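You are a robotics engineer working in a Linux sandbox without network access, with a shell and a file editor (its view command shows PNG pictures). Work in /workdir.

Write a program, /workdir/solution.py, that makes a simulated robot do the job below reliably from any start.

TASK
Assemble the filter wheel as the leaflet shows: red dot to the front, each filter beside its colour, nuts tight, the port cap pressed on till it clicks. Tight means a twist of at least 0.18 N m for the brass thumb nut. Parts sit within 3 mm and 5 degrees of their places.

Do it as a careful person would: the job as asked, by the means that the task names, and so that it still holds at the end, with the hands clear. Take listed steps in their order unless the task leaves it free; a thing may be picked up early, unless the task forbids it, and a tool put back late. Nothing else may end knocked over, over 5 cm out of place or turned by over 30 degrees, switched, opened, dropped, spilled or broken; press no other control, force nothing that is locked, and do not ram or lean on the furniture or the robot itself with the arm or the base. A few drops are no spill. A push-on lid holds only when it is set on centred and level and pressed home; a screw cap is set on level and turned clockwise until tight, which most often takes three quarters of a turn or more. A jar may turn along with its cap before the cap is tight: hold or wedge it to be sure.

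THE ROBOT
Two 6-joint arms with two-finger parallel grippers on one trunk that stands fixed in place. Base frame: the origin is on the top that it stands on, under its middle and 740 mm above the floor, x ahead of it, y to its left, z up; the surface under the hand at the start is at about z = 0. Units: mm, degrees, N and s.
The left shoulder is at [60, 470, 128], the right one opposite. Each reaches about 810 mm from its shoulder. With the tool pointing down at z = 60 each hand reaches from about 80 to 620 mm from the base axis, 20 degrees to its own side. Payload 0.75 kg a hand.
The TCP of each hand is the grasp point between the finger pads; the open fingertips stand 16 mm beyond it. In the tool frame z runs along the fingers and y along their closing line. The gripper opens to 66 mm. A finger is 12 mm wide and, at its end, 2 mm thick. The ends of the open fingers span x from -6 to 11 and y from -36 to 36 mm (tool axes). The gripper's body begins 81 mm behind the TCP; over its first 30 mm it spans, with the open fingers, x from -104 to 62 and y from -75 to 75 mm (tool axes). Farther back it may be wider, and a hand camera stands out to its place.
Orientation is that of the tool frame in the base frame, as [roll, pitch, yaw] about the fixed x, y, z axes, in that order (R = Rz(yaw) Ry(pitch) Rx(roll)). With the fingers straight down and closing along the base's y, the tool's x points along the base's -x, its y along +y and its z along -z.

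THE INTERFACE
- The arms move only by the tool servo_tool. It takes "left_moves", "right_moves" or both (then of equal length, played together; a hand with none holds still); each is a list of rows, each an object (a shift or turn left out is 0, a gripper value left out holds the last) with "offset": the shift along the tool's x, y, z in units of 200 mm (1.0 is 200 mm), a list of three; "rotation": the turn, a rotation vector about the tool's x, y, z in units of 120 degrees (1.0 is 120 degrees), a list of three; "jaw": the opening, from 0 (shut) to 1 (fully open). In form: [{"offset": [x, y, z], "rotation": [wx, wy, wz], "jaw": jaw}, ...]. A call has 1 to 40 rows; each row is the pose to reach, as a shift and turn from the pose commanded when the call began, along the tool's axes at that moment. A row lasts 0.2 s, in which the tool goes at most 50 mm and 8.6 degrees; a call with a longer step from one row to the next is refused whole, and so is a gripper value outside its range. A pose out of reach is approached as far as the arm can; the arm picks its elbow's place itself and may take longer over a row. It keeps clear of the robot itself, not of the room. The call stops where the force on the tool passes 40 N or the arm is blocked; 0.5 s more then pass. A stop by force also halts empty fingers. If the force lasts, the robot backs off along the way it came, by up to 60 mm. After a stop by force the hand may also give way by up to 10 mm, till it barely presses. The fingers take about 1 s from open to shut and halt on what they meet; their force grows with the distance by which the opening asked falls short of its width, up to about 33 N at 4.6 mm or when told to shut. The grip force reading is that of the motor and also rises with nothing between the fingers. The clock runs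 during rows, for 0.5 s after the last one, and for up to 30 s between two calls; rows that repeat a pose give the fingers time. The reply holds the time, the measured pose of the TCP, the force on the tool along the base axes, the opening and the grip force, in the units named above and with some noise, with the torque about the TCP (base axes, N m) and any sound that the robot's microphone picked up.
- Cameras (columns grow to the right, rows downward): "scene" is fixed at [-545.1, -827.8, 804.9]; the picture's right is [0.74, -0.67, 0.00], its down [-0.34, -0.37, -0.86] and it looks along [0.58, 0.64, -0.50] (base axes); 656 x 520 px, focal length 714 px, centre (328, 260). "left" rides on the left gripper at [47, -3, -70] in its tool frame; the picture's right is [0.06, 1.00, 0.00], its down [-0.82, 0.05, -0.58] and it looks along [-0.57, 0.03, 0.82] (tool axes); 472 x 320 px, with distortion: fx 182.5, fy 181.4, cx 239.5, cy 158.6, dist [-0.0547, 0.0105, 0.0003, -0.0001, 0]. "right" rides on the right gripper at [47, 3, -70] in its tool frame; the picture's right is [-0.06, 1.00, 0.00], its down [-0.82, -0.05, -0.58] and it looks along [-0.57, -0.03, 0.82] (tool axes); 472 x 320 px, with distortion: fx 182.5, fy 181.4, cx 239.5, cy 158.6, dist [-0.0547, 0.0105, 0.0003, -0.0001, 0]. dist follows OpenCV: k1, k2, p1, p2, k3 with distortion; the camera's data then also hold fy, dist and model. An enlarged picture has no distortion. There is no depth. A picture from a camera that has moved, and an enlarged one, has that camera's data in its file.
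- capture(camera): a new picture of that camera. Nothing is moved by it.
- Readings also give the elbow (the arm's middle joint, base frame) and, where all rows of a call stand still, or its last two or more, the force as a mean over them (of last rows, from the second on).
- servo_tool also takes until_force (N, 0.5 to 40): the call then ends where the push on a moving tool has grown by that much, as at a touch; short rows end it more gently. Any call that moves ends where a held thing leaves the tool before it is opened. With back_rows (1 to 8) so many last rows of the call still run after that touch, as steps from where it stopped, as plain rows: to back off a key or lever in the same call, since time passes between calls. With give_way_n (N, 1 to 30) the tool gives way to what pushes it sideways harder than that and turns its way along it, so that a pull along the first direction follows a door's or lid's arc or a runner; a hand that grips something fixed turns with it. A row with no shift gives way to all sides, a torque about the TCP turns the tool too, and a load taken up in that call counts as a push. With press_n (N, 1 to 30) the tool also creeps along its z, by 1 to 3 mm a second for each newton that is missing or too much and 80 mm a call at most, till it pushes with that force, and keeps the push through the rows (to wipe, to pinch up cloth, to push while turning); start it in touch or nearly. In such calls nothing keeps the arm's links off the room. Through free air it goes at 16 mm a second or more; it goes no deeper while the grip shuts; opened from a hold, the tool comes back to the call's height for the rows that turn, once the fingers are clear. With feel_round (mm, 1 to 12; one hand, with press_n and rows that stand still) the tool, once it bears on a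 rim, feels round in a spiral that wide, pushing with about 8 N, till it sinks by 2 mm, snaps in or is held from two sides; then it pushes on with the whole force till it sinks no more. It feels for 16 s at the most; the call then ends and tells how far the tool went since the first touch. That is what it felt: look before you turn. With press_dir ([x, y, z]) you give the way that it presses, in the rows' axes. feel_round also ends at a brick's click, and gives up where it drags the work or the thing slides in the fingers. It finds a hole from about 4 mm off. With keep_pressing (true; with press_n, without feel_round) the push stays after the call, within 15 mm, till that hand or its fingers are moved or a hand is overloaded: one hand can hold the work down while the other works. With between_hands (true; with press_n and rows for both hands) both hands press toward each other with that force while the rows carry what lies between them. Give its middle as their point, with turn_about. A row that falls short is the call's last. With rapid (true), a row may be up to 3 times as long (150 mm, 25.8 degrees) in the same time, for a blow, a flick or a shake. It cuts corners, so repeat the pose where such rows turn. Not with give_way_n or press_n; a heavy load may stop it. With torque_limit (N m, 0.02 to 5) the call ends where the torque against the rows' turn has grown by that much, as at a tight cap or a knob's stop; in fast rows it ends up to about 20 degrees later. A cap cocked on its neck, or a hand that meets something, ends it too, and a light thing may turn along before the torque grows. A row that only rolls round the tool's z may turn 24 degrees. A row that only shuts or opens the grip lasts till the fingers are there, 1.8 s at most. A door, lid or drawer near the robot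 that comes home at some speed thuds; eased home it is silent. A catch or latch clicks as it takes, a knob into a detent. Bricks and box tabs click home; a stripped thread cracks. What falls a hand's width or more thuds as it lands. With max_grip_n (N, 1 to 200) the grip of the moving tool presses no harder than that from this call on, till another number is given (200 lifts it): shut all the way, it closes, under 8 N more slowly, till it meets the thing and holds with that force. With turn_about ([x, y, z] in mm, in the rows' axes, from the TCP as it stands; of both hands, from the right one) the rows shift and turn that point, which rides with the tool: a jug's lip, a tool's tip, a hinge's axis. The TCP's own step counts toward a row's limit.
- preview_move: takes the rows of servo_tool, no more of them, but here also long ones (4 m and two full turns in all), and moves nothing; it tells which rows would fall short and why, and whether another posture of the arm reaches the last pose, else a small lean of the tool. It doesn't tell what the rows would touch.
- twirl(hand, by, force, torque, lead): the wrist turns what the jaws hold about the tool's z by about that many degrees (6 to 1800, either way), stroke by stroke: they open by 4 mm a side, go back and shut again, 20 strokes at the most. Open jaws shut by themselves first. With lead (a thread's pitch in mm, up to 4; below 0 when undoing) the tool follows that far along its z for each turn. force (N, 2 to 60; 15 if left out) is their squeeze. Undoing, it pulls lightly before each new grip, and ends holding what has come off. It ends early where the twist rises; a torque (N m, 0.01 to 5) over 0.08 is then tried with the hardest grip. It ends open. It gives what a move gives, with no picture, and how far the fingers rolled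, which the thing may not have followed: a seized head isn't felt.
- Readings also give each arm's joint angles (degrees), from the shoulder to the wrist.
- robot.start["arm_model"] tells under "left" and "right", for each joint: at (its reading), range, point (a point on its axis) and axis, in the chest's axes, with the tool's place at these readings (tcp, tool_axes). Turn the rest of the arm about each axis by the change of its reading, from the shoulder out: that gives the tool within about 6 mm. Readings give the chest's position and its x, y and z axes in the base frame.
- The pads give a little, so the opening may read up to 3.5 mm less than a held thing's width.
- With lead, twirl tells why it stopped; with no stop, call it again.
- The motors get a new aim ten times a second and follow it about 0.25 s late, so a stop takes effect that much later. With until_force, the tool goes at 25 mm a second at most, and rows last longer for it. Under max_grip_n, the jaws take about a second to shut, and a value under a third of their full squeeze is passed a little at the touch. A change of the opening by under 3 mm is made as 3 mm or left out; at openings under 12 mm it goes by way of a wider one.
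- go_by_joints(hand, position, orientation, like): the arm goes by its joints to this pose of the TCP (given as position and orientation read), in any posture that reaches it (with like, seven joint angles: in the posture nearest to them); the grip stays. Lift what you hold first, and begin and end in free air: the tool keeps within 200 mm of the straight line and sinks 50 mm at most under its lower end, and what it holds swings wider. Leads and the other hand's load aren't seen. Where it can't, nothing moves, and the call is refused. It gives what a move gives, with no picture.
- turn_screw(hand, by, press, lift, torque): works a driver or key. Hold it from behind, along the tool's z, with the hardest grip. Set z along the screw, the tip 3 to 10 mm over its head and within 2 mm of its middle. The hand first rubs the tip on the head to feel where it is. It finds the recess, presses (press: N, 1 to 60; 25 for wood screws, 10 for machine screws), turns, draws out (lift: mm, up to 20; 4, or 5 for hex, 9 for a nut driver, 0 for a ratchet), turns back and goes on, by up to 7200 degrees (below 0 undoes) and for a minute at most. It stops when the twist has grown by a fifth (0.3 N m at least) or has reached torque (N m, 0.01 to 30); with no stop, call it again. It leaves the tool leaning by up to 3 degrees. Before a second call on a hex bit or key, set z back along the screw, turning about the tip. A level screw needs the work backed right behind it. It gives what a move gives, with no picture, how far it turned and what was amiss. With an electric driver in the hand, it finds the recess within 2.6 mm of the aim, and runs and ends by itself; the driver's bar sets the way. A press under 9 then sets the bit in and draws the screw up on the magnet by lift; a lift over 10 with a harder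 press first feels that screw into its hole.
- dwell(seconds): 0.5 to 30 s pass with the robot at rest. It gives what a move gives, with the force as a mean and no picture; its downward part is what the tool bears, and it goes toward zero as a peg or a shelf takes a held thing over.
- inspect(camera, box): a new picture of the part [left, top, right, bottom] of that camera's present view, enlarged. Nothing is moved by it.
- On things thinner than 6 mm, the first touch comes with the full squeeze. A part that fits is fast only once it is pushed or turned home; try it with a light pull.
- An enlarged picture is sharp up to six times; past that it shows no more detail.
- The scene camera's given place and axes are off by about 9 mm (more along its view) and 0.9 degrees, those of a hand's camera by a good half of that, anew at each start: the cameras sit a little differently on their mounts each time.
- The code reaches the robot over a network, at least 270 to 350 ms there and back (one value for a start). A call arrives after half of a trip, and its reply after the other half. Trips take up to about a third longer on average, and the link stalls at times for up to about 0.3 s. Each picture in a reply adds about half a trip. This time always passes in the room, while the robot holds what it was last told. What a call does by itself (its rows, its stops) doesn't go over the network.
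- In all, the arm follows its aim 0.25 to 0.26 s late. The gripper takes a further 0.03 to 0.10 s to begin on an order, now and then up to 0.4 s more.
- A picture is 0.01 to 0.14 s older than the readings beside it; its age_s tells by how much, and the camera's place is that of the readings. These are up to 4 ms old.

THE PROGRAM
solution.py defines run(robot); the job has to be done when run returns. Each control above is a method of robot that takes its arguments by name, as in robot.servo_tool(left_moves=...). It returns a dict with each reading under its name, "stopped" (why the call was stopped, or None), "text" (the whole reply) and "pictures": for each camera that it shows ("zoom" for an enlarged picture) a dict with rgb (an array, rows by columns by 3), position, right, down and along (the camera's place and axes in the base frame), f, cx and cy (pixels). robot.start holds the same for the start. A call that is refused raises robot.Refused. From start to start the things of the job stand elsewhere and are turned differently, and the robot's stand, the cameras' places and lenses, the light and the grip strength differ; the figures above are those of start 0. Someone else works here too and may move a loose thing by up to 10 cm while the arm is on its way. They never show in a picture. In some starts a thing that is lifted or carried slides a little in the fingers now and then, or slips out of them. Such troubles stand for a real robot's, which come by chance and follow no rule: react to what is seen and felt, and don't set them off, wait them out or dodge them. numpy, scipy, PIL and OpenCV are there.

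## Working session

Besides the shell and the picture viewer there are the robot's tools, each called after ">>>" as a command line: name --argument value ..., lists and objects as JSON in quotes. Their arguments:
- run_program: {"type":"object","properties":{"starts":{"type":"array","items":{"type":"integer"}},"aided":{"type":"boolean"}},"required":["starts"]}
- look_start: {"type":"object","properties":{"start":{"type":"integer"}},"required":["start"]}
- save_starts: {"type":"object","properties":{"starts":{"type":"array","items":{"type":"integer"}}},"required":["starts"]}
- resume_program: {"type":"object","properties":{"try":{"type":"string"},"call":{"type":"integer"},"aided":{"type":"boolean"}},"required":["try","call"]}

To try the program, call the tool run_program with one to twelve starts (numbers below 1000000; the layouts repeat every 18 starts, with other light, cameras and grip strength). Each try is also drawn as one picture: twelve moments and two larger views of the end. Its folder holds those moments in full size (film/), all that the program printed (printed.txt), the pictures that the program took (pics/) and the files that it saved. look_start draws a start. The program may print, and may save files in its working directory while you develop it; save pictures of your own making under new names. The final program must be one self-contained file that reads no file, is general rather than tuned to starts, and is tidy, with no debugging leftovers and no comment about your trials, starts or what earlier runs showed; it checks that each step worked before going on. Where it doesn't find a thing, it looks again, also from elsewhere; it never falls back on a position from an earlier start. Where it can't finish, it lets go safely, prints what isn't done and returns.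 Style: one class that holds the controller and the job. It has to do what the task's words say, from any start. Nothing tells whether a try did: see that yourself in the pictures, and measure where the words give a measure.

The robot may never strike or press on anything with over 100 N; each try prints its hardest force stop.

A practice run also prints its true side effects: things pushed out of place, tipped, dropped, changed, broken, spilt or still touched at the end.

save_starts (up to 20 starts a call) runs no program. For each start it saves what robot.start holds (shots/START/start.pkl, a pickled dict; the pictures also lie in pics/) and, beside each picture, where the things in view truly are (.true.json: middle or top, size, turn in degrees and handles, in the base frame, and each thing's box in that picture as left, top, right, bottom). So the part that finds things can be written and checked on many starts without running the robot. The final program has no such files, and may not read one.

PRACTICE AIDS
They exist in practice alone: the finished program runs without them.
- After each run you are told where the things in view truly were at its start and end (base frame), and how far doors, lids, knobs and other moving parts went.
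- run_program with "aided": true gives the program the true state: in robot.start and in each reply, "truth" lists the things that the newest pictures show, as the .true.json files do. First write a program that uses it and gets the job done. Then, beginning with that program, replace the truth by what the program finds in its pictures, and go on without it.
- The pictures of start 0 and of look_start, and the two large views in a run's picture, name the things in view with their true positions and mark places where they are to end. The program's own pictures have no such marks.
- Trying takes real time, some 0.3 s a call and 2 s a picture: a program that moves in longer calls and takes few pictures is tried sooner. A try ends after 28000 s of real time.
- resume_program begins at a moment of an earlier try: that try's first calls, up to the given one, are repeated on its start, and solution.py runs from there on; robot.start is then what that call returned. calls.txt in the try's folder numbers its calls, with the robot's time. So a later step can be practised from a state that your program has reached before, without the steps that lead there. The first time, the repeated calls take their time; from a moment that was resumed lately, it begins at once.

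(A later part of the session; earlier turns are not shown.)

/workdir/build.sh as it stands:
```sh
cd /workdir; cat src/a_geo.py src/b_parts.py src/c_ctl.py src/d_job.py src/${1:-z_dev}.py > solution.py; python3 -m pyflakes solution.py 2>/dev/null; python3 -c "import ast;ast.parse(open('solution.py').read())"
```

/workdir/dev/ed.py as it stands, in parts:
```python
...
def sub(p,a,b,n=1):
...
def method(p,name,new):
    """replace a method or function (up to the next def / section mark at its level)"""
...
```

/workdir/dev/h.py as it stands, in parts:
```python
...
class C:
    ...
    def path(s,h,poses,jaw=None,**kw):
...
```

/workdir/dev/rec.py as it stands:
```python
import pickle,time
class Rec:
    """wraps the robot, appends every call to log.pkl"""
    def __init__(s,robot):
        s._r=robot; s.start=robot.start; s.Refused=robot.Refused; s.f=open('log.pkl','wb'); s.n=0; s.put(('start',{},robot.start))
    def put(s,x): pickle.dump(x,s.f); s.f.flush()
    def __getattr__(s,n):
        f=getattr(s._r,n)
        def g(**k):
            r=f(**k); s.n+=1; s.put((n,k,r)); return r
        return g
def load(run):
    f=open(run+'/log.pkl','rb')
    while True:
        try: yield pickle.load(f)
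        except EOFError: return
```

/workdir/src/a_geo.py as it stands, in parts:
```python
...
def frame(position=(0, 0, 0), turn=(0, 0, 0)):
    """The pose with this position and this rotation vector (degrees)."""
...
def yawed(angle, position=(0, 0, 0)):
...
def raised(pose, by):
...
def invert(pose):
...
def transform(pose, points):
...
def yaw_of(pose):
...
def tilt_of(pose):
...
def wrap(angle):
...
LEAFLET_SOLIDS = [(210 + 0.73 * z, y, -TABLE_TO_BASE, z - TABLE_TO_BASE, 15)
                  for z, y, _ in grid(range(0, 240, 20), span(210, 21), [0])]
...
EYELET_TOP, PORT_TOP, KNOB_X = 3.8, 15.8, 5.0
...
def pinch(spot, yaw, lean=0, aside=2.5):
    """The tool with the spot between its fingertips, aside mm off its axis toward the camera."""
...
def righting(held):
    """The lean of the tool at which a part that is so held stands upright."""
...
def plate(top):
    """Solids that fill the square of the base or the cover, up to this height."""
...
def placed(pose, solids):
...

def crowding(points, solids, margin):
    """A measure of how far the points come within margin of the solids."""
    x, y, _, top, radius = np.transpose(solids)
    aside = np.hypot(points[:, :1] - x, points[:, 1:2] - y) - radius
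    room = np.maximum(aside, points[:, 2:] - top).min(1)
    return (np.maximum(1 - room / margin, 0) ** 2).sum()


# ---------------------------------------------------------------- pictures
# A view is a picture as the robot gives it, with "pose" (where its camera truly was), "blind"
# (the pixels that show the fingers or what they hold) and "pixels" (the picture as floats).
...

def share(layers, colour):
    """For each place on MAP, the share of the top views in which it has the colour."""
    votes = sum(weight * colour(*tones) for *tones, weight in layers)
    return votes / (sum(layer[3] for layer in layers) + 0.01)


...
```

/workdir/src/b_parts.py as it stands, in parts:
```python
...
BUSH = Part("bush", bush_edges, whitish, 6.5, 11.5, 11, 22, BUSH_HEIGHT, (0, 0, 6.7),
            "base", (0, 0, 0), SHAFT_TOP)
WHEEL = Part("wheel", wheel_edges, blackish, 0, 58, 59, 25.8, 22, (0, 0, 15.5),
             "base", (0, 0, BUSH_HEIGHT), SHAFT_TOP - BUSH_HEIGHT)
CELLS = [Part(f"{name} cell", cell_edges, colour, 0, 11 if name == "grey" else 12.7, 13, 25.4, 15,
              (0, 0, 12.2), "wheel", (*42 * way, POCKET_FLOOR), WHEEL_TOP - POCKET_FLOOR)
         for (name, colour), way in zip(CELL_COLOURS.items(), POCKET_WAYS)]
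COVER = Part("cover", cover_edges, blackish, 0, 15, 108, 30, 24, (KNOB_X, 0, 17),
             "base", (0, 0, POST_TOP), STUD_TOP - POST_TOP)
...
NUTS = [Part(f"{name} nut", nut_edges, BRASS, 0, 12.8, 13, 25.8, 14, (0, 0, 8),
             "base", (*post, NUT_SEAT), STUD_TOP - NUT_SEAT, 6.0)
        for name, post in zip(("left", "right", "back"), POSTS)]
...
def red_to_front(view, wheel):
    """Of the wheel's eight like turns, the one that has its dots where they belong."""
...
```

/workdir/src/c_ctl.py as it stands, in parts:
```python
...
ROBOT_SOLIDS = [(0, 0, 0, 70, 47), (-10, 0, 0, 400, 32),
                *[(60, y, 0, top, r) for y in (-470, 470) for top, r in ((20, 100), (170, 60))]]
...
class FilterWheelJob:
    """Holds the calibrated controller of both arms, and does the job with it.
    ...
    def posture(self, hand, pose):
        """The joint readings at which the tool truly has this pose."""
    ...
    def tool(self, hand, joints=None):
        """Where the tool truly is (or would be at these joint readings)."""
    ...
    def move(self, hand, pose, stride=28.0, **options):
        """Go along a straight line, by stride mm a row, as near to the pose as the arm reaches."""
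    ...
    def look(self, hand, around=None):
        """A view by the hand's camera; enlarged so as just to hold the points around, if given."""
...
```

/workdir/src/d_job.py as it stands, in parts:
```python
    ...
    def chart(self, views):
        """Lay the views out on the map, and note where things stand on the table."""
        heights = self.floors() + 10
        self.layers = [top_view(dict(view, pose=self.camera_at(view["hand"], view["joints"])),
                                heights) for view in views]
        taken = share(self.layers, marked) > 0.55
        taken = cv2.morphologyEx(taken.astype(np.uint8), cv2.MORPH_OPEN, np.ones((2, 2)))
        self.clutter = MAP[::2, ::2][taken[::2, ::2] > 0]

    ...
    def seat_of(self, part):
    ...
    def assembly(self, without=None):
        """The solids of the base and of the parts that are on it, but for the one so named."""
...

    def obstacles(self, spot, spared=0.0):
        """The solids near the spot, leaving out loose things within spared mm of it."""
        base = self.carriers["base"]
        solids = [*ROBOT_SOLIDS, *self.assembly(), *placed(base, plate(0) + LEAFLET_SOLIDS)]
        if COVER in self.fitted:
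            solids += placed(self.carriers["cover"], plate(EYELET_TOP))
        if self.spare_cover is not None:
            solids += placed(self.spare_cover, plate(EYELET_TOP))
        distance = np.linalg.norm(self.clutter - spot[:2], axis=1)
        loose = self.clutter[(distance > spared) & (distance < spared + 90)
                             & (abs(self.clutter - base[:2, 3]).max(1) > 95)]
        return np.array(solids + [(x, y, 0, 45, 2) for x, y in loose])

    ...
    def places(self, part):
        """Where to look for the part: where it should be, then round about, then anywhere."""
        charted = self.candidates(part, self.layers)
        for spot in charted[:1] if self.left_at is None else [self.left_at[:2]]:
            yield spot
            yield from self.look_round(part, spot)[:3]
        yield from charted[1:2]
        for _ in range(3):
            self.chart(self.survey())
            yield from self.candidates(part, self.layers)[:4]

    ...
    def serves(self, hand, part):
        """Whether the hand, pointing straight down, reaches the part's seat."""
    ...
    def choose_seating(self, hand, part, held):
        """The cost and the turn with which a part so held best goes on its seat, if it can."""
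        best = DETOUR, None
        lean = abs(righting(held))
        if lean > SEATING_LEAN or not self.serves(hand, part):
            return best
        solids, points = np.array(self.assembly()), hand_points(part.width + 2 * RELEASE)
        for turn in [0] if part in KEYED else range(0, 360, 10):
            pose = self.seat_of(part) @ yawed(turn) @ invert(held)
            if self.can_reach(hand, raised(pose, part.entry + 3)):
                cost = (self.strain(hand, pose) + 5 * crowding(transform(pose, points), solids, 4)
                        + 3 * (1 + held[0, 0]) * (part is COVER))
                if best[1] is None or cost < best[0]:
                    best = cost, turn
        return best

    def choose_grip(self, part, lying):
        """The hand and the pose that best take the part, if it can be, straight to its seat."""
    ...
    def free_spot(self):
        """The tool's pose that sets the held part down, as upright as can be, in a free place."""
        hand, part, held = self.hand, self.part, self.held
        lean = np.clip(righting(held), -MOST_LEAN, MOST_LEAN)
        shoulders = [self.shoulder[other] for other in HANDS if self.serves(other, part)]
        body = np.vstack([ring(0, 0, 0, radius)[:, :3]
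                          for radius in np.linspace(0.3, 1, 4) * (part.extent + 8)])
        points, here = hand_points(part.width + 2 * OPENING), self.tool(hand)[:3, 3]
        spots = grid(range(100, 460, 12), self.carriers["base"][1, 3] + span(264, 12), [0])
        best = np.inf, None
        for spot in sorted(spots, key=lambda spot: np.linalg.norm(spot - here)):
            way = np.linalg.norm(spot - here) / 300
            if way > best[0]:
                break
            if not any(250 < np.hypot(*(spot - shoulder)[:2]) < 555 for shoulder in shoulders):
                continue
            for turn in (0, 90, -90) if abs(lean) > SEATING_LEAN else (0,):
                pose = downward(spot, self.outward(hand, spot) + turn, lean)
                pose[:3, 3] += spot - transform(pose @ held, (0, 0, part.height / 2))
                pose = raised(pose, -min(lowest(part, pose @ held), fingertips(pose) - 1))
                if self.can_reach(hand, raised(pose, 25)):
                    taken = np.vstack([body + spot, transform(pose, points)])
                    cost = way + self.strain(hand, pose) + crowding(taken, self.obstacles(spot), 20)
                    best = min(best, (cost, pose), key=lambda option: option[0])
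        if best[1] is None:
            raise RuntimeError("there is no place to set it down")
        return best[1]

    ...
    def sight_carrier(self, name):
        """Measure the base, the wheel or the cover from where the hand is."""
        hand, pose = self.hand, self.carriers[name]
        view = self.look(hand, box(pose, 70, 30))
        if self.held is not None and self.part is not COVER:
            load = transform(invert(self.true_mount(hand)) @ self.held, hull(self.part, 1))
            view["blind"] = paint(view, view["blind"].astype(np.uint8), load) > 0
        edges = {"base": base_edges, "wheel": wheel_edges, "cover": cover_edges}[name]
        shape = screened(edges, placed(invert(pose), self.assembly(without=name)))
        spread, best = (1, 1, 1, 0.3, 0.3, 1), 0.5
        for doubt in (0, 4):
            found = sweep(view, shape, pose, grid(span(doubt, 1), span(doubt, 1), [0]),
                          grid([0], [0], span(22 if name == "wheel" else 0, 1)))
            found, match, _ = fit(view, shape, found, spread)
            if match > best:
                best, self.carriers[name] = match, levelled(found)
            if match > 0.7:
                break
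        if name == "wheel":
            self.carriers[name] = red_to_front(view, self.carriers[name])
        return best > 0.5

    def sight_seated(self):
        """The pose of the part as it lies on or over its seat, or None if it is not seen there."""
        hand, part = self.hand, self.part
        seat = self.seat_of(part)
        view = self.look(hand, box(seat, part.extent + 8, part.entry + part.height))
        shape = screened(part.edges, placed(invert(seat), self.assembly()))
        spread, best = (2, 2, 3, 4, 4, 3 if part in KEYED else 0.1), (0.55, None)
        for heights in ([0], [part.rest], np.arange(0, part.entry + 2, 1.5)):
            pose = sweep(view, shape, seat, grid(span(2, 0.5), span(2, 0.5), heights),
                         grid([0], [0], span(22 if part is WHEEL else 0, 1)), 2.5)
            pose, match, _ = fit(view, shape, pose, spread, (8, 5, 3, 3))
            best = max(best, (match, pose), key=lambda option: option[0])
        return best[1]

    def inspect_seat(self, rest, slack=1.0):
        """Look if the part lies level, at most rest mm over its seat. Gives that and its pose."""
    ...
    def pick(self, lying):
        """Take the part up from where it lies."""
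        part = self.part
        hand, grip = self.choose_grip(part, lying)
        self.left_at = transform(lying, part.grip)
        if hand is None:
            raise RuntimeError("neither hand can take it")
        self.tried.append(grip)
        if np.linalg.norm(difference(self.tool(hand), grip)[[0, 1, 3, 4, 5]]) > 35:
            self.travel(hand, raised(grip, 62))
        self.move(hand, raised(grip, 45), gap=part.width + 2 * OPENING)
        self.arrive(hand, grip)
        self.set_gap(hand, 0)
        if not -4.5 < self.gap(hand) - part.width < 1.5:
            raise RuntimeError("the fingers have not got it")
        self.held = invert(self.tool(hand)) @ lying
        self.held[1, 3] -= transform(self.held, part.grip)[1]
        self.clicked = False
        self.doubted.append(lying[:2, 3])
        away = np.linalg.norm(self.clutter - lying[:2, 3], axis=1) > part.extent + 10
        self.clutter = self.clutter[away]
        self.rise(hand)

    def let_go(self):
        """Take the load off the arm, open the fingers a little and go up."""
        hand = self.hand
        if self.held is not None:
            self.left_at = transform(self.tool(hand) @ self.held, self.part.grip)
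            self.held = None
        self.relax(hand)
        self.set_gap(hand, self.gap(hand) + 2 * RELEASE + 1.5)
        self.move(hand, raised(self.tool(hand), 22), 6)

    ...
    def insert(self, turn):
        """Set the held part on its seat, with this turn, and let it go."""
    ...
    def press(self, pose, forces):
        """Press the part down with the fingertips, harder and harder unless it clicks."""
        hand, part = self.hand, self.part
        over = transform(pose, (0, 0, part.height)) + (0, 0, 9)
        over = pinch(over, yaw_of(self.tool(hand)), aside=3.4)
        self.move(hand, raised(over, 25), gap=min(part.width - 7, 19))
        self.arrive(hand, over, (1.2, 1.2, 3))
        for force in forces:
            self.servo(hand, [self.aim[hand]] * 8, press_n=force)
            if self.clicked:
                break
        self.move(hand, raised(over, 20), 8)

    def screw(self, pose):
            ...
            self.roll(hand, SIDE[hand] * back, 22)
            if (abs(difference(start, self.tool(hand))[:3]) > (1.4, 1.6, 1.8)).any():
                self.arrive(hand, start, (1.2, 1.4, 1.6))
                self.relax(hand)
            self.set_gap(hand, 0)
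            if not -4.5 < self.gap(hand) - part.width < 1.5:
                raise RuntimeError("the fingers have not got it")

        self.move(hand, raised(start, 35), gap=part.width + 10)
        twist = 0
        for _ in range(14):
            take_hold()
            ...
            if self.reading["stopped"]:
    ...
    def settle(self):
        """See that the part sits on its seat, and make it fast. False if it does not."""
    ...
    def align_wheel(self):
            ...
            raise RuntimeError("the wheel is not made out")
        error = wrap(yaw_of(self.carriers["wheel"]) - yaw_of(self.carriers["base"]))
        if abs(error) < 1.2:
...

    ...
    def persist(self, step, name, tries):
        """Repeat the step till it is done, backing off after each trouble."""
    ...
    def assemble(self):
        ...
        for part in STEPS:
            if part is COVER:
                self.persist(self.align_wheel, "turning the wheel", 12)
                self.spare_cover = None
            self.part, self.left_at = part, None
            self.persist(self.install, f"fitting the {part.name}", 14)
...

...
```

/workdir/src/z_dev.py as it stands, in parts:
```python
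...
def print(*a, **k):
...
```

```bash
cd /workdir && python3 - <<'E'
import sys; sys.path.insert(0,'dev')
from ed import *
method('a_geo','crowding','''
def crowding(points, solids, margin):
    """A measure of how far the points come within margin of the solids."""
    low, high = points[:, :2].min(0), points[:, :2].max(0)
    outside = np.maximum(low - solids[:, :2], solids[:, :2] - high).max(1) - solids[:, 4]
    x, y, _, top, radius = solids[outside < margin].T
    aside = np.hypot(points[:, :1] - x, points[:, 1:2] - y) - radius
    room = np.maximum(aside, points[:, 2:] - top).min(1, initial=margin)
    return ((1 - room / margin) ** 2).sum()
''')
sub('a_geo','def share(layers, colour):','def coverage(layers, colour):')
sub('d_job','share(self.layers,','coverage(self.layers,',2)
method('d_job','obstacles','''
    def obstacles(self, spot=(0, 0), spared=0.0):
        """The solids on the table, leaving out loose things within spared mm of the spot."""
        base = self.carriers["base"]
        solids = [*ROBOT_SOLIDS, *self.assembly(), *placed(base, plate(0) + LEAFLET_SOLIDS)]
        for cover in (self.carriers.get("cover"), self.spare_cover):
            if cover is not None:
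                solids += placed(cover, plate(EYELET_TOP))
        loose = self.clutter[(np.linalg.norm(self.clutter - spot[:2], axis=1) > spared)
                             & (abs(self.clutter - base[:2, 3]).max(1) > 95)]
        return np.array(solids + [(x, y, 0, 45, 2) for x, y in loose])
''')
sub('d_job','''        best = np.inf, None
        for spot in sorted''','''        best, solids = (np.inf, None), self.obstacles()
        for spot in sorted''')
sub('d_job','crowding(taken, self.obstacles(spot), 20)','crowding(taken, solids, 20)')
sub('d_job','''        if name == "wheel":
            self.carriers[name] = red_to_front(view, self.carriers[name])
''','')
sub('d_job','''        error = wrap(yaw_of(self.carriers["wheel"])''','''        self.carriers["wheel"] = red_to_front(self.look(hand), self.carriers["wheel"])
        error = wrap(yaw_of(self.carriers["wheel"])''')
sub('d_job','''            best = max(best, (match, pose), key=lambda option: option[0])
        return best[1]''','''            best = max(best, (match, pose), key=lambda option: option[0])
            if match > 0.8:
                break
        return best[1]''')
sub('d_job','min(part.width - 7, 19)','min(part.width - 5, 20)')
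sub('d_job','''        self.move(hand, raised(start, 35), gap=part.width + 10)
''','''        self.move(hand, pinch(spot + (0, 0, 25), yaw_of(self.tool(hand)), aside=0))
''')
sub('d_job','''        part = self.part
        if self.left_at is not None and np.hypot(*(self.left_at - self.seat_of(part)[:3, 3])[:2]) < 20:
            if self.serves(self.hand, part) and self.settle():
                return True
''','''        part, seat = self.part, self.seat_of(self.part)[:2, 3]
        if self.left_at is not None and np.linalg.norm(self.left_at - seat) < 20:
            if self.serves(self.hand, part) and self.settle():
                return True
''')
sub('d_job','self.left_at = transform(lying, part.grip)','self.left_at = transform(lying, part.grip)[:2]')
sub('d_job','self.held, self.part.grip)\n','self.held, self.part.grip)[:2]\n')
sub('d_job','[self.left_at[:2]]','[self.left_at]')
sub('d_job','''            if part is COVER:
                self.persist(self.align_wheel, "turning the wheel", 12)
                self.spare_cover = None
''','''            if part in (CELLS[0], COVER):
                self.persist(self.align_wheel, "turning the wheel", 12)
            if part is COVER:
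                self.spare_cover = None
''')
sub('z_dev','''        if part is COVER:
            if WHEEL in J.fitted: J.persist(J.align_wheel, "turning the wheel", 12)
            J.spare_cover = None
''','''        if part in (CELLS[0], COVER) and WHEEL in J.fitted: J.persist(J.align_wheel, "turning the wheel", 12)
        if part is COVER: J.spare_cover = None
''')
E
sh build.sh; awk 'length>100' src/[a-d]*.py
cat > /tmp/t3.py <<'E'
import sys,os; sys.path[:0]=['/workdir/dev']; os.chdir('/tmp')
exec(open('/workdir/dev/lib.py').read())
from rec import load
import time
class R:
    start=next(load('/workdir/runs/018_start108'))[2]
    class Refused(Exception): pass
    def preview_move(s,**k): return {'text':'every row is in reach'}
J=FilterWheelJob(R()); J.carriers['base']=yawed(0,(306,74,26.3)); J.clutter=np.array([[100.,100]])
for part,ly in ((BUSH,frame((87,68,0))),(WHEEL,yawed(81,(310,-110,0))),(COVER,yawed(120,(165,233,0))),(NUTS[0],frame((200,-200,12.9),(0,90,0))),(NUTS[0],frame((200,-200,14),(0,180,0)))):
    t=time.time(); h,g=J.choose_grip(part,ly); J.hand,J.part,J.held=h,part,invert(g)@ly
    print(part.name,h,g[:3,3],yaw_of(g),tilt_of(g),righting(J.held),J.choose_seating(h,part,J.held),J.posture(h,g),time.time()-t)
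    t=time.time(); p=J.free_spot(); print('   ',p[:3,3],tilt_of(p),tilt_of(p@J.held),J.posture(h,p),time.time()-t)
E
python3 /tmp/t3.py
```

```text
bush left [89.5  68.   18.77] -0.0 180.0 7.016709298534876e-15 (np.float64(1.9654257711695298e-08), 300) [ 85.8   19.66 105.28   0.06  55.06  85.73] 0.05199551582336426
    [329.82 216.29  18.77] 180.0 0.0 [ 43.25  14.68 113.25   0.    52.11  -0.03] 0.06986832618713379
wheel left [ 309.76 -109.59   27.75] -59.99999999999999 166.0 14.0 (np.float64(0.10802816322012429), 0) [67.25 56.86 37.05 -1.83 72.25  7.56] 0.03393197059631348
    [327.64 242.31  27.75] 166.0 0.0 [ 40.4    4.03 128.12  -0.    33.89  -0.02] 0.27324748039245605
cover left [160.33 238.58  29.  ] 150.0 180.0 7.016709298534876e-15 (np.float64(0.5026947241048787), 0) [  66.59   -5.36  138.02   -0.03   47.28 -143.43] 0.0663614273071289
    [332.28 284.12  29.  ] 180.0 0.0 [ 34.33   7.22 121.89   0.    50.93   0.41] 0.2214643955230713
left nut right [ 216.63 -200.     20.49] -0.0 140.0 50.00000000000001 (30.0, None) [ 43.45  23.52 109.78  26.77  79.33  30.57] 0.014246940612792969
    [202.54 -56.04  19.93] 140.0 10.000000000000012 [ 87.29  33.04  92.39 -39.92  73.08 125.43] 0.38367724418640137
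left nut right [ 194.4 -201.5   20.4] 14.999999999999998 140.0 -140.0 (30.0, None) [ 87.48   2.43 144.56 -67.34  41.58 128.41] 0.02418971061706543
    [208.63 -53.59  21.95] 140.0 100.0 [ 86.44  33.77  90.57 -39.56  74.29 -54.87] 0.17008066177368164
```

>>> run_program --starts '[114,117]'

```text
start 114: the program ran to its end; ended at 2191 s after 1518 calls; force stops 0; side effects: none; picture: runs/021_start114/film.png
truly, at the start (base frame, mm): thrust bush middle [318.0, -403.0, 5.0], turned 159.0 degrees; pocket wheel middle [289.0, -253.0, 11.0], turned -165.0 degrees; red filter cell middle [446.0, -291.0, 8.0], turned -171.0 degrees; orange filter cell middle [87.0, -238.0, 8.0], turned -10.0 degrees; yellow filter cell middle [400.0, -288.0, 8.0], turned -179.0 degrees; green filter cell middle [271.0, -395.0, 8.0], turned 148.0 degrees; teal filter cell middle [87.0, -161.0, 8.0], turned 173.0 degrees; blue filter cell middle [442.0, -105.0, 8.0], turned 37.0 degrees; purple filter cell middle [432.0, -28.0, 8.0], turned 21.0 degrees; grey filter cell middle [170.0, -137.0, 8.0], turned -96.0 degrees; clear wheel cover middle [167.0, 178.0, 13.0], turned -105.0 degrees; brass thumb nut middle [415.0, 72.0, 7.0], turned 13.0 degrees; brass thumb nut middle [363.0, 154.0, 7.0], turned -117.0 degrees; brass thumb nut middle [349.0, 269.0, 7.0], turned -104.0 degrees; port cap middle [447.0, 173.0, 6.0], turned -63.0 degrees; beam splitter head middle [310.0, 405.0, 21.0], turned -90.0 degrees
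truly, at the end (base frame, mm): pocket wheel middle [305.0, -25.0, 47.0], turned -90.0 degrees; red filter cell middle [263.0, -25.0, 46.0], turned -79.0 degrees; orange filter cell middle [275.0, -54.0, 46.0], turned -70.0 degrees; yellow filter cell middle [305.0, -67.0, 46.0], turned -143.0 degrees; green filter cell middle [334.0, -55.0, 46.0], turned -90.0 degrees; teal filter cell middle [347.0, -26.0, 46.0], turned 47.0 degrees; blue filter cell middle [335.0, 5.0, 46.0], turned -174.0 degrees; purple filter cell middle [305.0, 17.0, 46.0], turned -126.0 degrees; grey filter cell middle [276.0, 5.0, 46.0], turned -96.0 degrees; clear wheel cover middle [306.0, -25.0, 75.0], turned -90.0 degrees; brass thumb nut middle [243.0, -87.0, 73.0], turned -27.0 degrees; brass thumb nut middle [243.0, 37.0, 73.0], turned -161.0 degrees; brass thumb nut middle [373.0, -25.0, 73.0], turned -32.0 degrees; port cap middle [262.0, -25.0, 75.0], turned -27.0 degrees; diode laser head middle [224.0, 405.0, 21.0], turned -90.0 degrees; beam splitter head middle [310.0, 405.0, 21.0], turned -90.0 degrees
fitting the bush: it does not go on its seat
fitting the left nut: the fingers have not got it
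fitting the back nut: the right hand does not get down to [378. -26.  86.]
The filter wheel is assembled.
15 cpu 53

start 117: the program ran to its end; ended at 2339 s after 1641 calls; force stops 0; side effects: none; picture: runs/021_start117/film.png
truly, at the start (base frame, mm): thrust bush middle [127.0, -57.0, 5.0], turned 62.0 degrees; pocket wheel middle [219.0, -314.0, 11.0], turned -51.0 degrees; red filter cell middle [188.0, -190.0, 8.0], turned -37.0 degrees; orange filter cell middle [366.0, -328.0, 8.0], turned 137.0 degrees; yellow filter cell middle [557.0, -403.0, 8.0], turned 86.0 degrees; green filter cell middle [483.0, -381.0, 8.0], turned -5.0 degrees; teal filter cell middle [429.0, -150.0, 8.0], turned 40.0 degrees; blue filter cell middle [180.0, -464.0, 8.0], turned 171.0 degrees; purple filter cell middle [433.0, -271.0, 8.0], turned 179.0 degrees; grey filter cell middle [435.0, 4.0, 8.0], turned 150.0 degrees; clear wheel cover middle [226.0, 64.0, 13.0], turned 175.0 degrees; brass thumb nut middle [340.0, -17.0, 7.0], turned 138.0 degrees; brass thumb nut middle [378.0, 46.0, 7.0], turned -77.0 degrees; brass thumb nut middle [354.0, 148.0, 7.0], turned -71.0 degrees; port cap middle [418.0, 130.0, 6.0], turned -103.0 degrees; beam splitter head middle [310.0, 225.0, 21.0], turned -90.0 degrees
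truly, at the end (base frame, mm): pocket wheel middle [305.0, -125.0, 47.0], turned -89.0 degrees; red filter cell middle [263.0, -126.0, 46.0], turned 2.0 degrees; orange filter cell middle [276.0, -155.0, 46.0], turned 148.0 degrees; yellow filter cell middle [305.0, -167.0, 46.0], turned 134.0 degrees; green filter cell middle [335.0, -155.0, 46.0], turned 114.0 degrees; teal filter cell middle [346.0, -125.0, 46.0], turned -40.0 degrees; blue filter cell middle [334.0, -95.0, 46.0], turned -68.0 degrees; purple filter cell middle [304.0, -83.0, 46.0], turned -160.0 degrees; grey filter cell middle [275.0, -96.0, 46.0], turned 121.0 degrees; clear wheel cover middle [307.0, -125.0, 75.0], turned -90.0 degrees; brass thumb nut middle [373.0, -125.0, 73.0], turned -95.0 degrees; brass thumb nut middle [243.0, -63.0, 73.0], turned -150.0 degrees; brass thumb nut middle [243.0, -187.0, 73.0], turned -158.0 degrees; port cap middle [263.0, -125.0, 75.0], turned -129.0 degrees; diode laser head middle [224.0, 305.0, 21.0], turned -90.0 degrees; beam splitter head middle [310.0, 305.0, 21.0], turned -90.0 degrees
fitting the back nut: it has slipped out of the fingers
fitting the back nut: it has slipped out of the fingers
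fitting the back nut: it has slipped out of the fingers
fitting the back nut: the fingers have not got it
fitting the back nut: it has slipped out of the fingers
fitting the back nut: it has slipped out of the fingers
fitting the back nut: it has slipped out of the fingers
fitting the back nut: it has slipped out of the fingers
fitting the back nut: it has slipped out of the fingers
fitting the back nut: it has slipped out of the fingers
fitting the back nut: the fingers have not got it
fitting the back nut: it has slipped out of the fingers
The filter wheel is assembled.
15 cpu 87
```

```bash
cd /workdir && cut -c1-190 runs/021_start114/dbg.txt | grep -v "roll 300\|roll 9 " | head -330
```

```text
[0 t0] ==== finding the base
[29 t55] survey
[54 t95] calib right True 10 [323.3 -34.   26.3  -1.1   0. ] [-0.01  0.22  0.14 -4.23 -2.99  1.85  1.21 -2.67  3.58 -0.41 -0.17 -0.16]
[80 t142] calib left True 18 [310.6 -26.   26.3   0.2   0. ] [ 0.35  0.12  0.15 -0.65 -2.25  3.45 -1.71 -6.55  2.38 -0.06  0.24 -0.71]
[85 t149] examine cover left [132. 188.] [0.41, 0.84] [171.6 177.2  -0.2 -14.6   0.2]
[85 t149] ==== fitting the bush
[93 t162] examine bush right [ 326. -404.] [0.97] [ 326.5 -405.2   -0.6    0.     0.2]
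[101 t176] arrive 2 [ 0.1   0.35 -0.2 ]
[104 t181] picked right [ 328.3 -407.    18.1  -45.   180. ] 21.10 grip 20.80
[107 t186] held [0.93] [0.02 0.16 0.15] lean -0.01 -0.03 [ 2.35  0.13 18.75]
[108 t186] carrier base [0.86] [-0.19  0.18 -0.34  0.06] 0.27
[111 t194] line 2 [-0.61  0.21 -7.31 -0.46 -0.76  0.22]
[114 t199] lower False 3 [ -0.27   0.02 -23.78  -0.39  -0.47   0.26] [ 0.6  0.7 10. ] 
[120 t205] held [0.93] [ 0.91  0.05 -0.54] lean -0.03 6.18 [ 3.26  0.18 18.21]
[121 t205] carrier base [0.85] [-0.12  0.13  0.12 -0.  ] 0.27
[126 t220] line 4 [-1.3  -0.33 -8.09  0.14 -1.14 -0.08]
[130 t226] lower False 4 [ -2.77  -0.07 -22.     0.34  -1.25  -0.3 ] [1.4 1.6 6.6] 
[136 t233] held [0.93] [ 0.61 -0.03 -0.48] lean 6.18 11.89 [ 3.87  0.15 17.74]
[137 t233] carrier base [0.85] [0.06 0.13 0.21 0.01] 0.28
[140 t241] line 2 [ -3.28  -0.17 -10.16  -0.21  -0.93  -0.02]
[143 t245] lower False 3 [ -7.19  -0.   -25.83  -0.17  -0.53  -0.14] [ 0.2 -2.1 11.9] 
[144 t246] PRINT fitting the bush: it does not go on its seat right [311.76 -24.2   71.1 ] 20.70
[147 t249] held [0.37, 0.4] [0. 0. 0.] lean 11.89 11.89 [ 3.87  0.15 17.74]
[147 t249] free [172.2  -1.5  18.4  76.6 168.1]
[161 t270] examine bush right [173.62  -0.66] [0.99] [172.4  -1.    0.2  -0.    0. ]
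[165 t276] arrive 2 [ 0.23 -0.42 -1.07]
[168 t281] picked right [173.6   1.2  19.   60.  180. ] 20.70 grip 20.90
[171 t284] held [1.0] [ 0.02  0.22 -0.61] lean 0.18 0.13 [ 2.22  0.24 18.72]
[172 t284] carrier base [0.83] [-0.01 -0.42 -0.23 -0.01] 0.28
[175 t292] line 2 [-0.91  0.26 -8.57  0.38 -0.94 -0.02]
[177 t295] lower False 2 [ -1.56   0.39 -29.98   0.38  -0.43  -0.08] [1.  0.1 9.1] 
[183 t302] held [1.0] [ 0.72 -0.08 -0.33] lean 0.13 8.20 [ 2.94  0.15 18.39]
[184 t302] carrier base [0.86] [-0.22  0.14 -0.26 -0.01] 0.27
[187 t310] line 2 [-1.57  0.27 -7.56 -0.43 -0.95  0.07]
[195 t322] lower True 8 [ 0.03 -0.1  -0.28 -0.18 -0.68  0.06] [-1.4 -2.5  2.7] 
[200 t327] check [0.85] [ 0.05 -0.41  0.45  0.08  0.21  0.  ]
[200 t327] ==== fitting the wheel
[207 t336] examine wheel right [ 294. -254.] [0.97] [ 296.8 -253.9    0.1  -74.6    0.2]
[215 t351] arrive 2 [ 0.01 -0.14  0.18]
[218 t356] picked right [ 299.  -255.2   27.6  -30.   180. ] 25.40 grip 20.90
[221 t361] held [0.96] [-0.37  0.29  0.78] lean 0.01 0.05 [ 2.2   0.22 27.89]
[222 t361] carrier base [0.0, 0.0] [0. 0. 0. 0.] 0.27
[229 t381] line 6 [-0.14 -0.32 -3.65  0.16 -0.35 -0.03]
[235 t390] lower True 6 [-0.33  0.14  0.33  0.09 -0.44 -0.04] [1.5 2.1 3.2] 
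[240 t395] check [0.94] [ 0.19  0.15  0.3   0.07 -0.03 -0.05]
[240 t395] ==== turning the wheel
[245 t401] carrier base [0.91] [ 0.28  0.11  0.01 -0.03] 0.23
[246 t401] carrier wheel [0.96] [ 0.01 -0.05 -0.05  0.01] 0.23
[247 t401] ==== fitting the red cell
[252 t408] examine red cell right [ 454. -292.] [0.95] [ 453.8 -291.4   -1.9    0.     0.3]
[256 t415] arrive 2 [ 0.44  1.   -0.9 ]
[259 t420] picked right [ 456.1 -292.6   22.3  -30.   180. ] 23.80 grip 21.10
[262 t425] held [0.84] [0.18 0.28 0.25] lean 0.32 2.15 [ 2.92  0.2  25.09]
[263 t425] carrier wheel [0.88] [-0.05  0.21  0.22  0.1 ] 0.33
[266 t433] line 2 [-1.08  0.44 -5.79 -0.14 -1.02 -0.07]
[269 t438] lower True 3 [-1.26  0.37  0.37  0.04 -0.53 -0.05] [-0.2  1.   3.1] 
[274 t443] check [0.98] [ 0.3   1.44 -0.55 -0.22  0.73 -0.  ]
[274 t443] ==== fitting the orange cell
[280 t450] examine orange cell right [  94. -240.] [0.9] [  94.2 -240.5    0.3    0.     0.4]
[288 t464] arrive 2 [ 0.1   0.01 -0.47]
[291 t469] picked right [  92.5 -238.7   24.5  135.   180. ] 24.20 grip 21.30
[294 t474] held [0.88] [-0.16  0.01 -0.09] lean -0.07 1.97 [ 1.96  0.1  24.45]
[295 t474] carrier wheel [0.8] [ 0.19 -0.19 -0.05 -2.21] -1.88
[297 t478] line 1 [-0.95  0.12 -6.    0.14 -0.64 -0.11]
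[299 t481] lower True 2 [ 0.36  0.15 -0.16  0.02 -0.14 -0.08] [0.8 1.2 2.5] 
[304 t487] check [0.97] [-0.31 -0.13 -0.25 -0.48  0.33  0.  ]
[304 t487] ==== fitting the yellow cell
[310 t494] examine yellow cell right [ 408. -288.] [0.97] [ 407.6 -289.    -1.3    0.     0.3]
[318 t508] arrive 2 [-0.04  0.96 -1.12]
[321 t513] picked right [ 409.8 -290.2   22.9  -30.   180. ] 23.80 grip 20.50
[324 t517] held [0.85] [-0.01  0.19  0.36] lean 0.15 2.17 [ 2.5   0.12 25.18]
[325 t517] carrier wheel [0.91] [ 0.01  0.01 -0.27 -0.42] -2.30
[327 t522] line 1 [-1.47  1.04 -8.75 -0.63 -0.47 -0.  ]
[330 t526] lower True 3 [-3.04 -0.16  1.45  0.24 -0.26  0.14] [ 0.5 -0.3  6. ] 
[335 t532] check [0.44, 0.44, 1.0] [ 2.88  0.69  0.23 -0.02  0.91  0.  ]
[337 t534] carrier wheel [0.82] [-0.03  0.1   0.04  4.24] 1.94
[338 t534] check [0.97] [-0.18  0.21 -0.33 -0.51  0.16  0.  ]
[338 t534] ==== fitting the green cell
[344 t542] examine green cell right [ 280. -396.] [0.89] [ 279.6 -397.    -0.7    0.     0.2]
[352 t556] arrive 2 [-0.09  0.3   1.31]
[355 t561] picked right [ 280.9 -399.2   23.5  -60.   180. ] 24.20 grip 20.60
[358 t568] held [0.86] [0.34 0.23 0.27] lean -0.13 1.97 [ 3.03  0.19 23.27]
[359 t568] carrier wheel [0.85] [-0.04 -0.04 -0.04 -0.07] 1.87
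[361 t572] line 1 [-1.02  0.13 -6.31 -0.13 -0.59 -0.01]
[364 t577] lower True 3 [ 1.    0.44  1.   -0.15  0.   -0.  ] [-0.1 -2.   1. ] 
[369 t582] check [0.98] [-1.03 -0.64 -1.18  0.01 -0.01  0.  ]
[369 t582] ==== fitting the teal cell
[375 t590] examine teal cell right [  94. -162.] [0.89] [  92.8 -162.5    0.3    0.     0.3]
[383 t603] arrive 2 [1.09 0.96 0.71]
[386 t608] picked right [  90.4 -161.8   24.5  165.   180. ] 24.20 grip 21.70
[389 t614] held [0.82] [ 0.28  0.01 -0.15] lean -0.03 2.01 [ 1.72  0.09 22.96]
[390 t614] carrier wheel [0.86] [-0.07 -0.05 -0.37 -1.69] 0.18
[395 t627] line 4 [-0.66  0.04 -4.78 -0.11 -0.59 -0.11]
[398 t632] lower True 3 [-2.06  1.92 -2.62 -0.64 -0.96 -0.1 ] [ 2.3  3.4 10.1] 
[403 t638] check [0.97] [ 1.45  2.22  1.18  9.05 -6.13 -0.  ]
[405 t640] carrier wheel [0.81] [-0.21 -0.21 -0.08  1.18] 1.36
[406 t640] check [0.96] [ 0.42  1.2   2.38  9.84 -3.62 -0.  ]
[409 t645] arrive 2 [-0.78 -0.46 -1.57]
[410 t648] cmd {'press_n': 6} [350.93 -21.65  67.88] [-0.7 -2.6  9.5] 
[413 t651] check [0.9] [-0.41  1.2  -1.7   2.33 -0.8   0.  ]
[413 t651] ==== fitting the blue cell
[419 t657] examine blue cell right [ 450. -106.] [0.95] [ 448.3 -104.5   -1.6    0.     0.1]
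[427 t671] arrive 2 [-0.04  0.84 -1.25]
[430 t676] picked right [ 450.8 -104.5   22.6   -0.   180. ] 24.20 grip 21.20
[434 t684] held [0.92] [-0.43  0.2   0.18] lean -0.01 0.06 [ 2.17  0.13 23.45]
[435 t684] carrier wheel [0.86] [-0.4  -0.14  0.45  0.01] 1.37
[439 t696] line 3 [ 0.18 -1.17 -7.31  1.04  0.02 -0.09]
[442 t700] lower True 3 [ 0.37 -1.94 -2.3   1.03  0.02 -0.2 ] [ 1.5  2.9 12.5] 
[447 t706] check [0.96] [ 0.    0.3  -0.44 -0.14 -0.25 -0.  ]
[447 t706] ==== fitting the purple cell
[454 t717] examine purple cell right [438. -28.] [0.96] [437.8 -28.3  -1.7   0.    0.2]
[463 t735] arrive 2 [-0.68 -0.32 -0.53]
[466 t740] picked right [436.1 -26.5  22.5 135.  180. ] 24.20 grip 20.80
[471 t749] held [0.76] [-0.16  0.03 -0.04] lean -0.10 2.06 [ 2.91  0.03 23.27]
[472 t749] carrier wheel [0.83] [ 0.57  0.14 -0.12  0.47] 1.85
[474 t754] line 1 [-0.99  1.01 -8.94 -0.85 -0.34  0.1 ]
[477 t759] lower True 3 [-0.75  1.13 -3.25 -0.66 -0.43 -0.02] [0.8 0.  4.1] 
[482 t764] check [0.94] [ 0.63 -0.04 -0.16  0.22  0.42 -0.  ]
[482 t764] ==== fitting the grey cell
[488 t773] examine grey cell right [ 178. -138.] [0.69, 0.31, 0.54, 0.34] [ 176.7 -138.2    0.4   -0.     0.1]
[492 t782] arrive 2 [-0.36 -0.52 -1.17]
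[495 t786] picked right [ 177.9 -136.1   24.6   60.   180. ] 23.80 grip 20.90
[498 t790] held [0.87] [-0.12  0.19  0.52] lean 0.08 1.99 [ 2.41  0.19 25.31]
[499 t790] carrier wheel [0.88] [-0.21 -0.05  0.1  -1.68] 0.16
[502 t798] line 2 [-1.28 -0.28 -7.86 -0.32 -0.98  0.33]
[504 t801] lower True 2 [-0.34 -0.24 -0.   -0.23 -0.39  0.35] [0.5 2.1 1.6] 
[509 t806] check [0.97] [ 0.58  0.63 -0.79  0.81  0.06 -0.  ]
[509 t806] ==== turning the wheel
[514 t812] carrier base [0.83] [-0.13  0.1   0.17  0.05] 0.29
[515 t812] carrier wheel [0.83] [ 0.07  0.25  0.   -0.16] 0.00
[516 t812] ==== fitting the cover
[523 t824] examine cover left [132. 188.] [0.42, 0.83] [171.6 176.9   0.1 -14.6   0.1]
[531 t837] arrive 2 [-0.34  0.09 -1.19]
[534 t842] picked left [178.8 175.1  29.1 -15.  180. ] 29.20 grip 20.90
[536 t845] held [0.81] [ 0.59 -0.12  0.44] lean 0.17 0.07 [ 7.59 -0.22 29.63]
[537 t845] carrier base [0.43, 0.46] [0. 0. 0. 0.] 0.29
[539 t849] line 1 [-0.06  0.36 -4.06  0.17 -0.11  0.14]
[544 t857] lower True 5 [ 0.49 -0.37 -0.95  0.47 -0.19  0.18] [-3.1  5.5  0.7] 
[549 t862] check [0.9] [-0.18 -0.64  0.71 -0.02 -0.04 -0.14]
[549 t862] ==== fitting the left nut
[554 t867] examine left nut left [368. 154.] [0.91, 0.51] [368.2 153.2   0.2   0.    0.2]
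[558 t874] arrive 2 [-0.82 -0.61  0.42]
[559 t875] PRINT fitting the left nut: the fingers have not got it left [370.19 150.58  19.56] 0.00
[568 t888] examine left nut left [368.18 153.16] [] None
[577 t903] round [368.18 153.16] [array([300., 156.]), array([422.,  72.]), array([358., 268.])]
[582 t912] examine left nut left [300. 156.] [0.92, 0.5] [298.3 155.1   0.3   0.    0.2]
[586 t918] arrive 2 [ 0.13 -0.45 -0.14]
[589 t923] picked left [300.7 154.5  20.3 -15.  180. ] 25.00 grip 21.20
[591 t926] held [0.85] [-0.51 -0.16  1.09] lean -0.09 0.22 [ 1.67 -0.12 20.73]
[592 t926] carrier base [0.91] [ 0.53 -0.59  0.56 -0.13] 0.15
[595 t934] line 2 [ 0.03  0.2  -5.8   0.08 -0.81  0.12]
[597 t937] lower True 2 [-0.02  0.15 -6.44  0.03  0.09  0.22] [ 0.3 -2.6 11.1] 
[602 t942] check [0.93] [ 0.18  0.46  6.62  0.25 -0.36 -0.  ]
[607 t950] arrive 2 [ 0.81 -0.85 -1.24]
[675 t1105] check [0.93] [-0.15  0.99  0.57  1.47  2.34 -0.  ]
[675 t1105] ==== fitting the right nut
[681 t1115] examine right nut left [422.  72.] [0.88, 0.5] [420.8  71.2  -0.9   0.    0.4]
[685 t1121] arrive 2 [-0.42  0.38 -0.48]
[688 t1126] picked left [ 420.2   68.7   19.1 -105.   180. ] 25.00 grip 21.20
[689 t1126] held [0.82] [-0.6  -0.25  0.66] lean 0.48 0.32 [ 1.46 -0.22 17.04]
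[689 t1126] free [148.5  68.5  17.1 -77.6 179.7]
[731 t1139] previews 35 left [ 148.    67.6   20.  -105.   180. ]
[737 t1158] examine right nut left [148.61  69.97] [0.91, 0.47] [148.2  69.6   0.4  -0.    0.3]
[772 t1158] previews 35 left [ 147.6   67.2   20.4 -105.   180. ]
[775 t1175] arrive 2 [-0.2  -0.3  -0.93]
[778 t1180] picked left [ 147.6   67.2   20.4 -105.   180. ] 24.60 grip 21.10
[779 t1180] held [0.89] [-0.21 -0.05  0.6 ] lean -0.04 0.42 [ 1.97 -0.08 19.89]
[779 t1180] free [148.5  68.   20.  -77.6 179.6]
[826 t1192] previews 40 None None
[835 t1221] round [147.97  68.98] [array([148.,  72.]), array([282.,  64.])]
[875 t1221] previews 40 None None
[880 t1221] previews 5 left [282.   63.   20.2 -90.  173. ]
[884 t1246] examine right nut left [282.  64.] [] None
[890 t1255] examine right nut left [368. 154.] [] None
[921 t1323] survey
[927 t1333] examine right nut left [356. 268.] [0.92, 0.48] [354.9 268.6   0.5   0.    0.2]
[931 t1339] arrive 2 [-0.19  0.76  1.01]
[934 t1344] picked left [354.9 266.1  20.5 -90.  180. ] 25.00 grip 21.80
[935 t1344] held [0.78] [-0.69  0.02  2.18] lean 0.12 0.75 [ 2.02  0.05 20.87]
[935 t1344] free [136.4   8.   21.1 -80.6 179.2]
[978 t1358] previews 36 left [ 135.8    6.8   20.  -105.   180. ]
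[984 t1378] examine right nut left [136.49   9.16] [0.88, 0.47] [136.6   9.6   0.4  -0.    0.3]
[1020 t1378] previews 36 left [ 136.     7.1   20.4 -105.   180. ]
[1023 t1396] arrive 2 [-0.84 -0.21 -1.56]
[1026 t1401] picked left [ 136.     7.1   20.4 -105.   180. ] 25.00 grip 20.50
[1027 t1401] held [0.87] [ 0.09 -0.11  0.61] lean -0.04 0.46 [ 2.28 -0.12 20.43]
[1027 t1401] free [136.5  -4.3  20.5 -80.9 179.5]
[1074 t1413] previews 40 None None
[1084 t1448] round [136.08  -1.94] [array([146.,  56.]), array([136.,  -4.]), array([278.,  78.]), array([134.,  72.]), array([262.,  34.])]
[1089 t1457] examine right nut right [146.  56.] [0.91, 0.54] [146.8  69.8  -0.4   0.    0.1]
[1097 t1472] arrive 2 [-0.62 -0.54 -1.09]
[1100 t1477] picked right [144.7  71.   19.6 150.  180. ] 24.60 grip 21.20
[1102 t1481] held [0.84] [ 0.03  0.12 -0.59] lean -0.00 0.70 [ 3.03  0.15 19.39]
[1103 t1481] carrier base [0.76] [0.06 0.09 0.12 0.04] 0.19
[1106 t1489] line 2 [ -1.14   0.45 -11.98  -0.31  -1.55  -0.33]
[1109 t1493] lower True 3 [-0.47 -0.27 -6.37 -0.2   0.05 -0.29] [ 0.8 -1.8 11.4] 
[1114 t1499] check [0.89] [ 0.4   0.28  5.53 -0.62 -0.24 -0.  ]
[1119 t1507] arrive 2 [-0.13 -0.34 -0.97]
[1169 t1635] check [0.81] [ 0.59 -1.01  2.35 -1.33  0.28 -0.  ]
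[1171 t1638] carrier base [0.72] [-0.19  0.   -0.01  0.1 ] 0.30
[1172 t1638] check [0.89] [-0.3  -0.67  1.07 -1.96  1.02 -0.  ]
[1172 t1638] ==== fitting the back nut
[1176 t1644] examine back nut right [150.  70.] [] None
[1186 t1666] round [150.  70.] [array([138.,  -2.])]
[1209 t1666] previews 23 right [139.4  -7.1  19.  -75.  166. ]
[1214 t1684] examine back nut right [138.  -2.] [0.94, 0.52] [135.9  -3.3   0.5   0.    0.4]
[1222 t1698] arrive 2 [-1.19 -0.26 -0.6 ]
[1225 t1703] picked right [138.4  -3.3  20.5  -0.  180. ] 25.00 grip 21.20
[1227 t1706] held [0.85] [-0.27  0.21  0.4 ] lean 0.12 0.90 [ 3.84  0.16 20.63]
[1228 t1706] carrier base [0.77] [-0.36  0.41 -0.89 -0.11] 0.19
[1233 t1721] line 4 [-0.35  0.16 -4.43 -0.21 -0.41  0.14]
[1235 t1724] lower True 2 [-0.75 -0.24 -5.82 -0.3  -0.31  0.13] [ 4.4  6.  10.3] 
[1240 t1729] check [0.84] [ 0.47 -0.35  7.4  -0.5  -2.59 -0.  ]
[1246 t1739] arrive 3 [ 0.82 -0.05 -1.19]
[1253 t1756] arrive 2 [-1.08  1.1   1.03]
[1265 t1791] arrive 3 [-0.14 -0.35 -0.63]
[1272 t1808] arrive 2 [-0.03  0.44  0.01]
[1303 t1877] arrive 7 [-0.08  0.    1.44]
[1316 t1895] arrive 5 [-0.53 -0.2   0.35]
[1355 t1951] arrive 2 [ 0.12  0.33 -0.81]
[1394 t2005] PRINT fitting the back nut: the right hand does not get down to [378. -26.  86.] right [379.44 -25.07  92.71] 35.90
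[1399 t2010] check [0.85] [ 0.66 -0.59  1.93 -1.   -0.39  0.  ]
[1405 t2019] arrive 3 [-0.5  -0.21  0.55]
[1412 t2028] arrive 2 [-0.7   0.02  0.1 ]
[1430 t2053] arrive 3 [ 0.52  0.22 -1.3 ]
[1462 t2098] arrive 2 [0.59 0.04 0.05]
[1473 t2113] check [0.86] [ 0.3  -0.06  0.99  1.26  0.1   0.  ]
[1473 t2113] ==== fitting the port cap
[1480 t2127] examine port cap left [454. 174.] [1.0, 0.6] [453.  171.9  -2.4  -0.    0.1]
[1488 t2141] arrive 2 [-0.53 -0.97  0.72]
[1491 t2146] picked left [453.  169.4  17.1 -90.  180. ] 32.80 grip 21.00
[1493 t2149] held [0.96] [-0.4  -0.2  -0.46] lean 0.10 0.53 [ 2.76 -0.18 17.03]
[1494 t2149] carrier cover [0.9] [-0.32  0.11  0.56 -0.2 ] -0.05
[1498 t2159] line 3 [-0.72 -0.05 -8.21  0.15 -0.84 -0.07]
[1500 t2162] lower True 2 [ 0.58  0.23 -0.2   0.04 -0.65 -0.03] [  4.3 -10.    5. ] 
[1505 t2168] check [1.0] [-0.33 -0.09  0.46  0.46  0.28  0.  ]
[1508 t2173] arrive 2 [-0.89  0.02  0.23]
[1509 t2175] cmd {'press_n': 12} [269.39 -29.31  98.22] [-0.1  1.9 14.4] 
[1510 t2178] cmd {'press_n': 20} [268.87 -28.9   97.42] [-3.8  7.7 19.9] heard: snap
[1513 t2181] check [0.98] [-0.1  -0.12 -1.01 -0.01  0.09 -0.  ]
[1513 t2181] PRINT The filter wheel is assembled. left [269.15 -28.06 130.79] 65.90
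```

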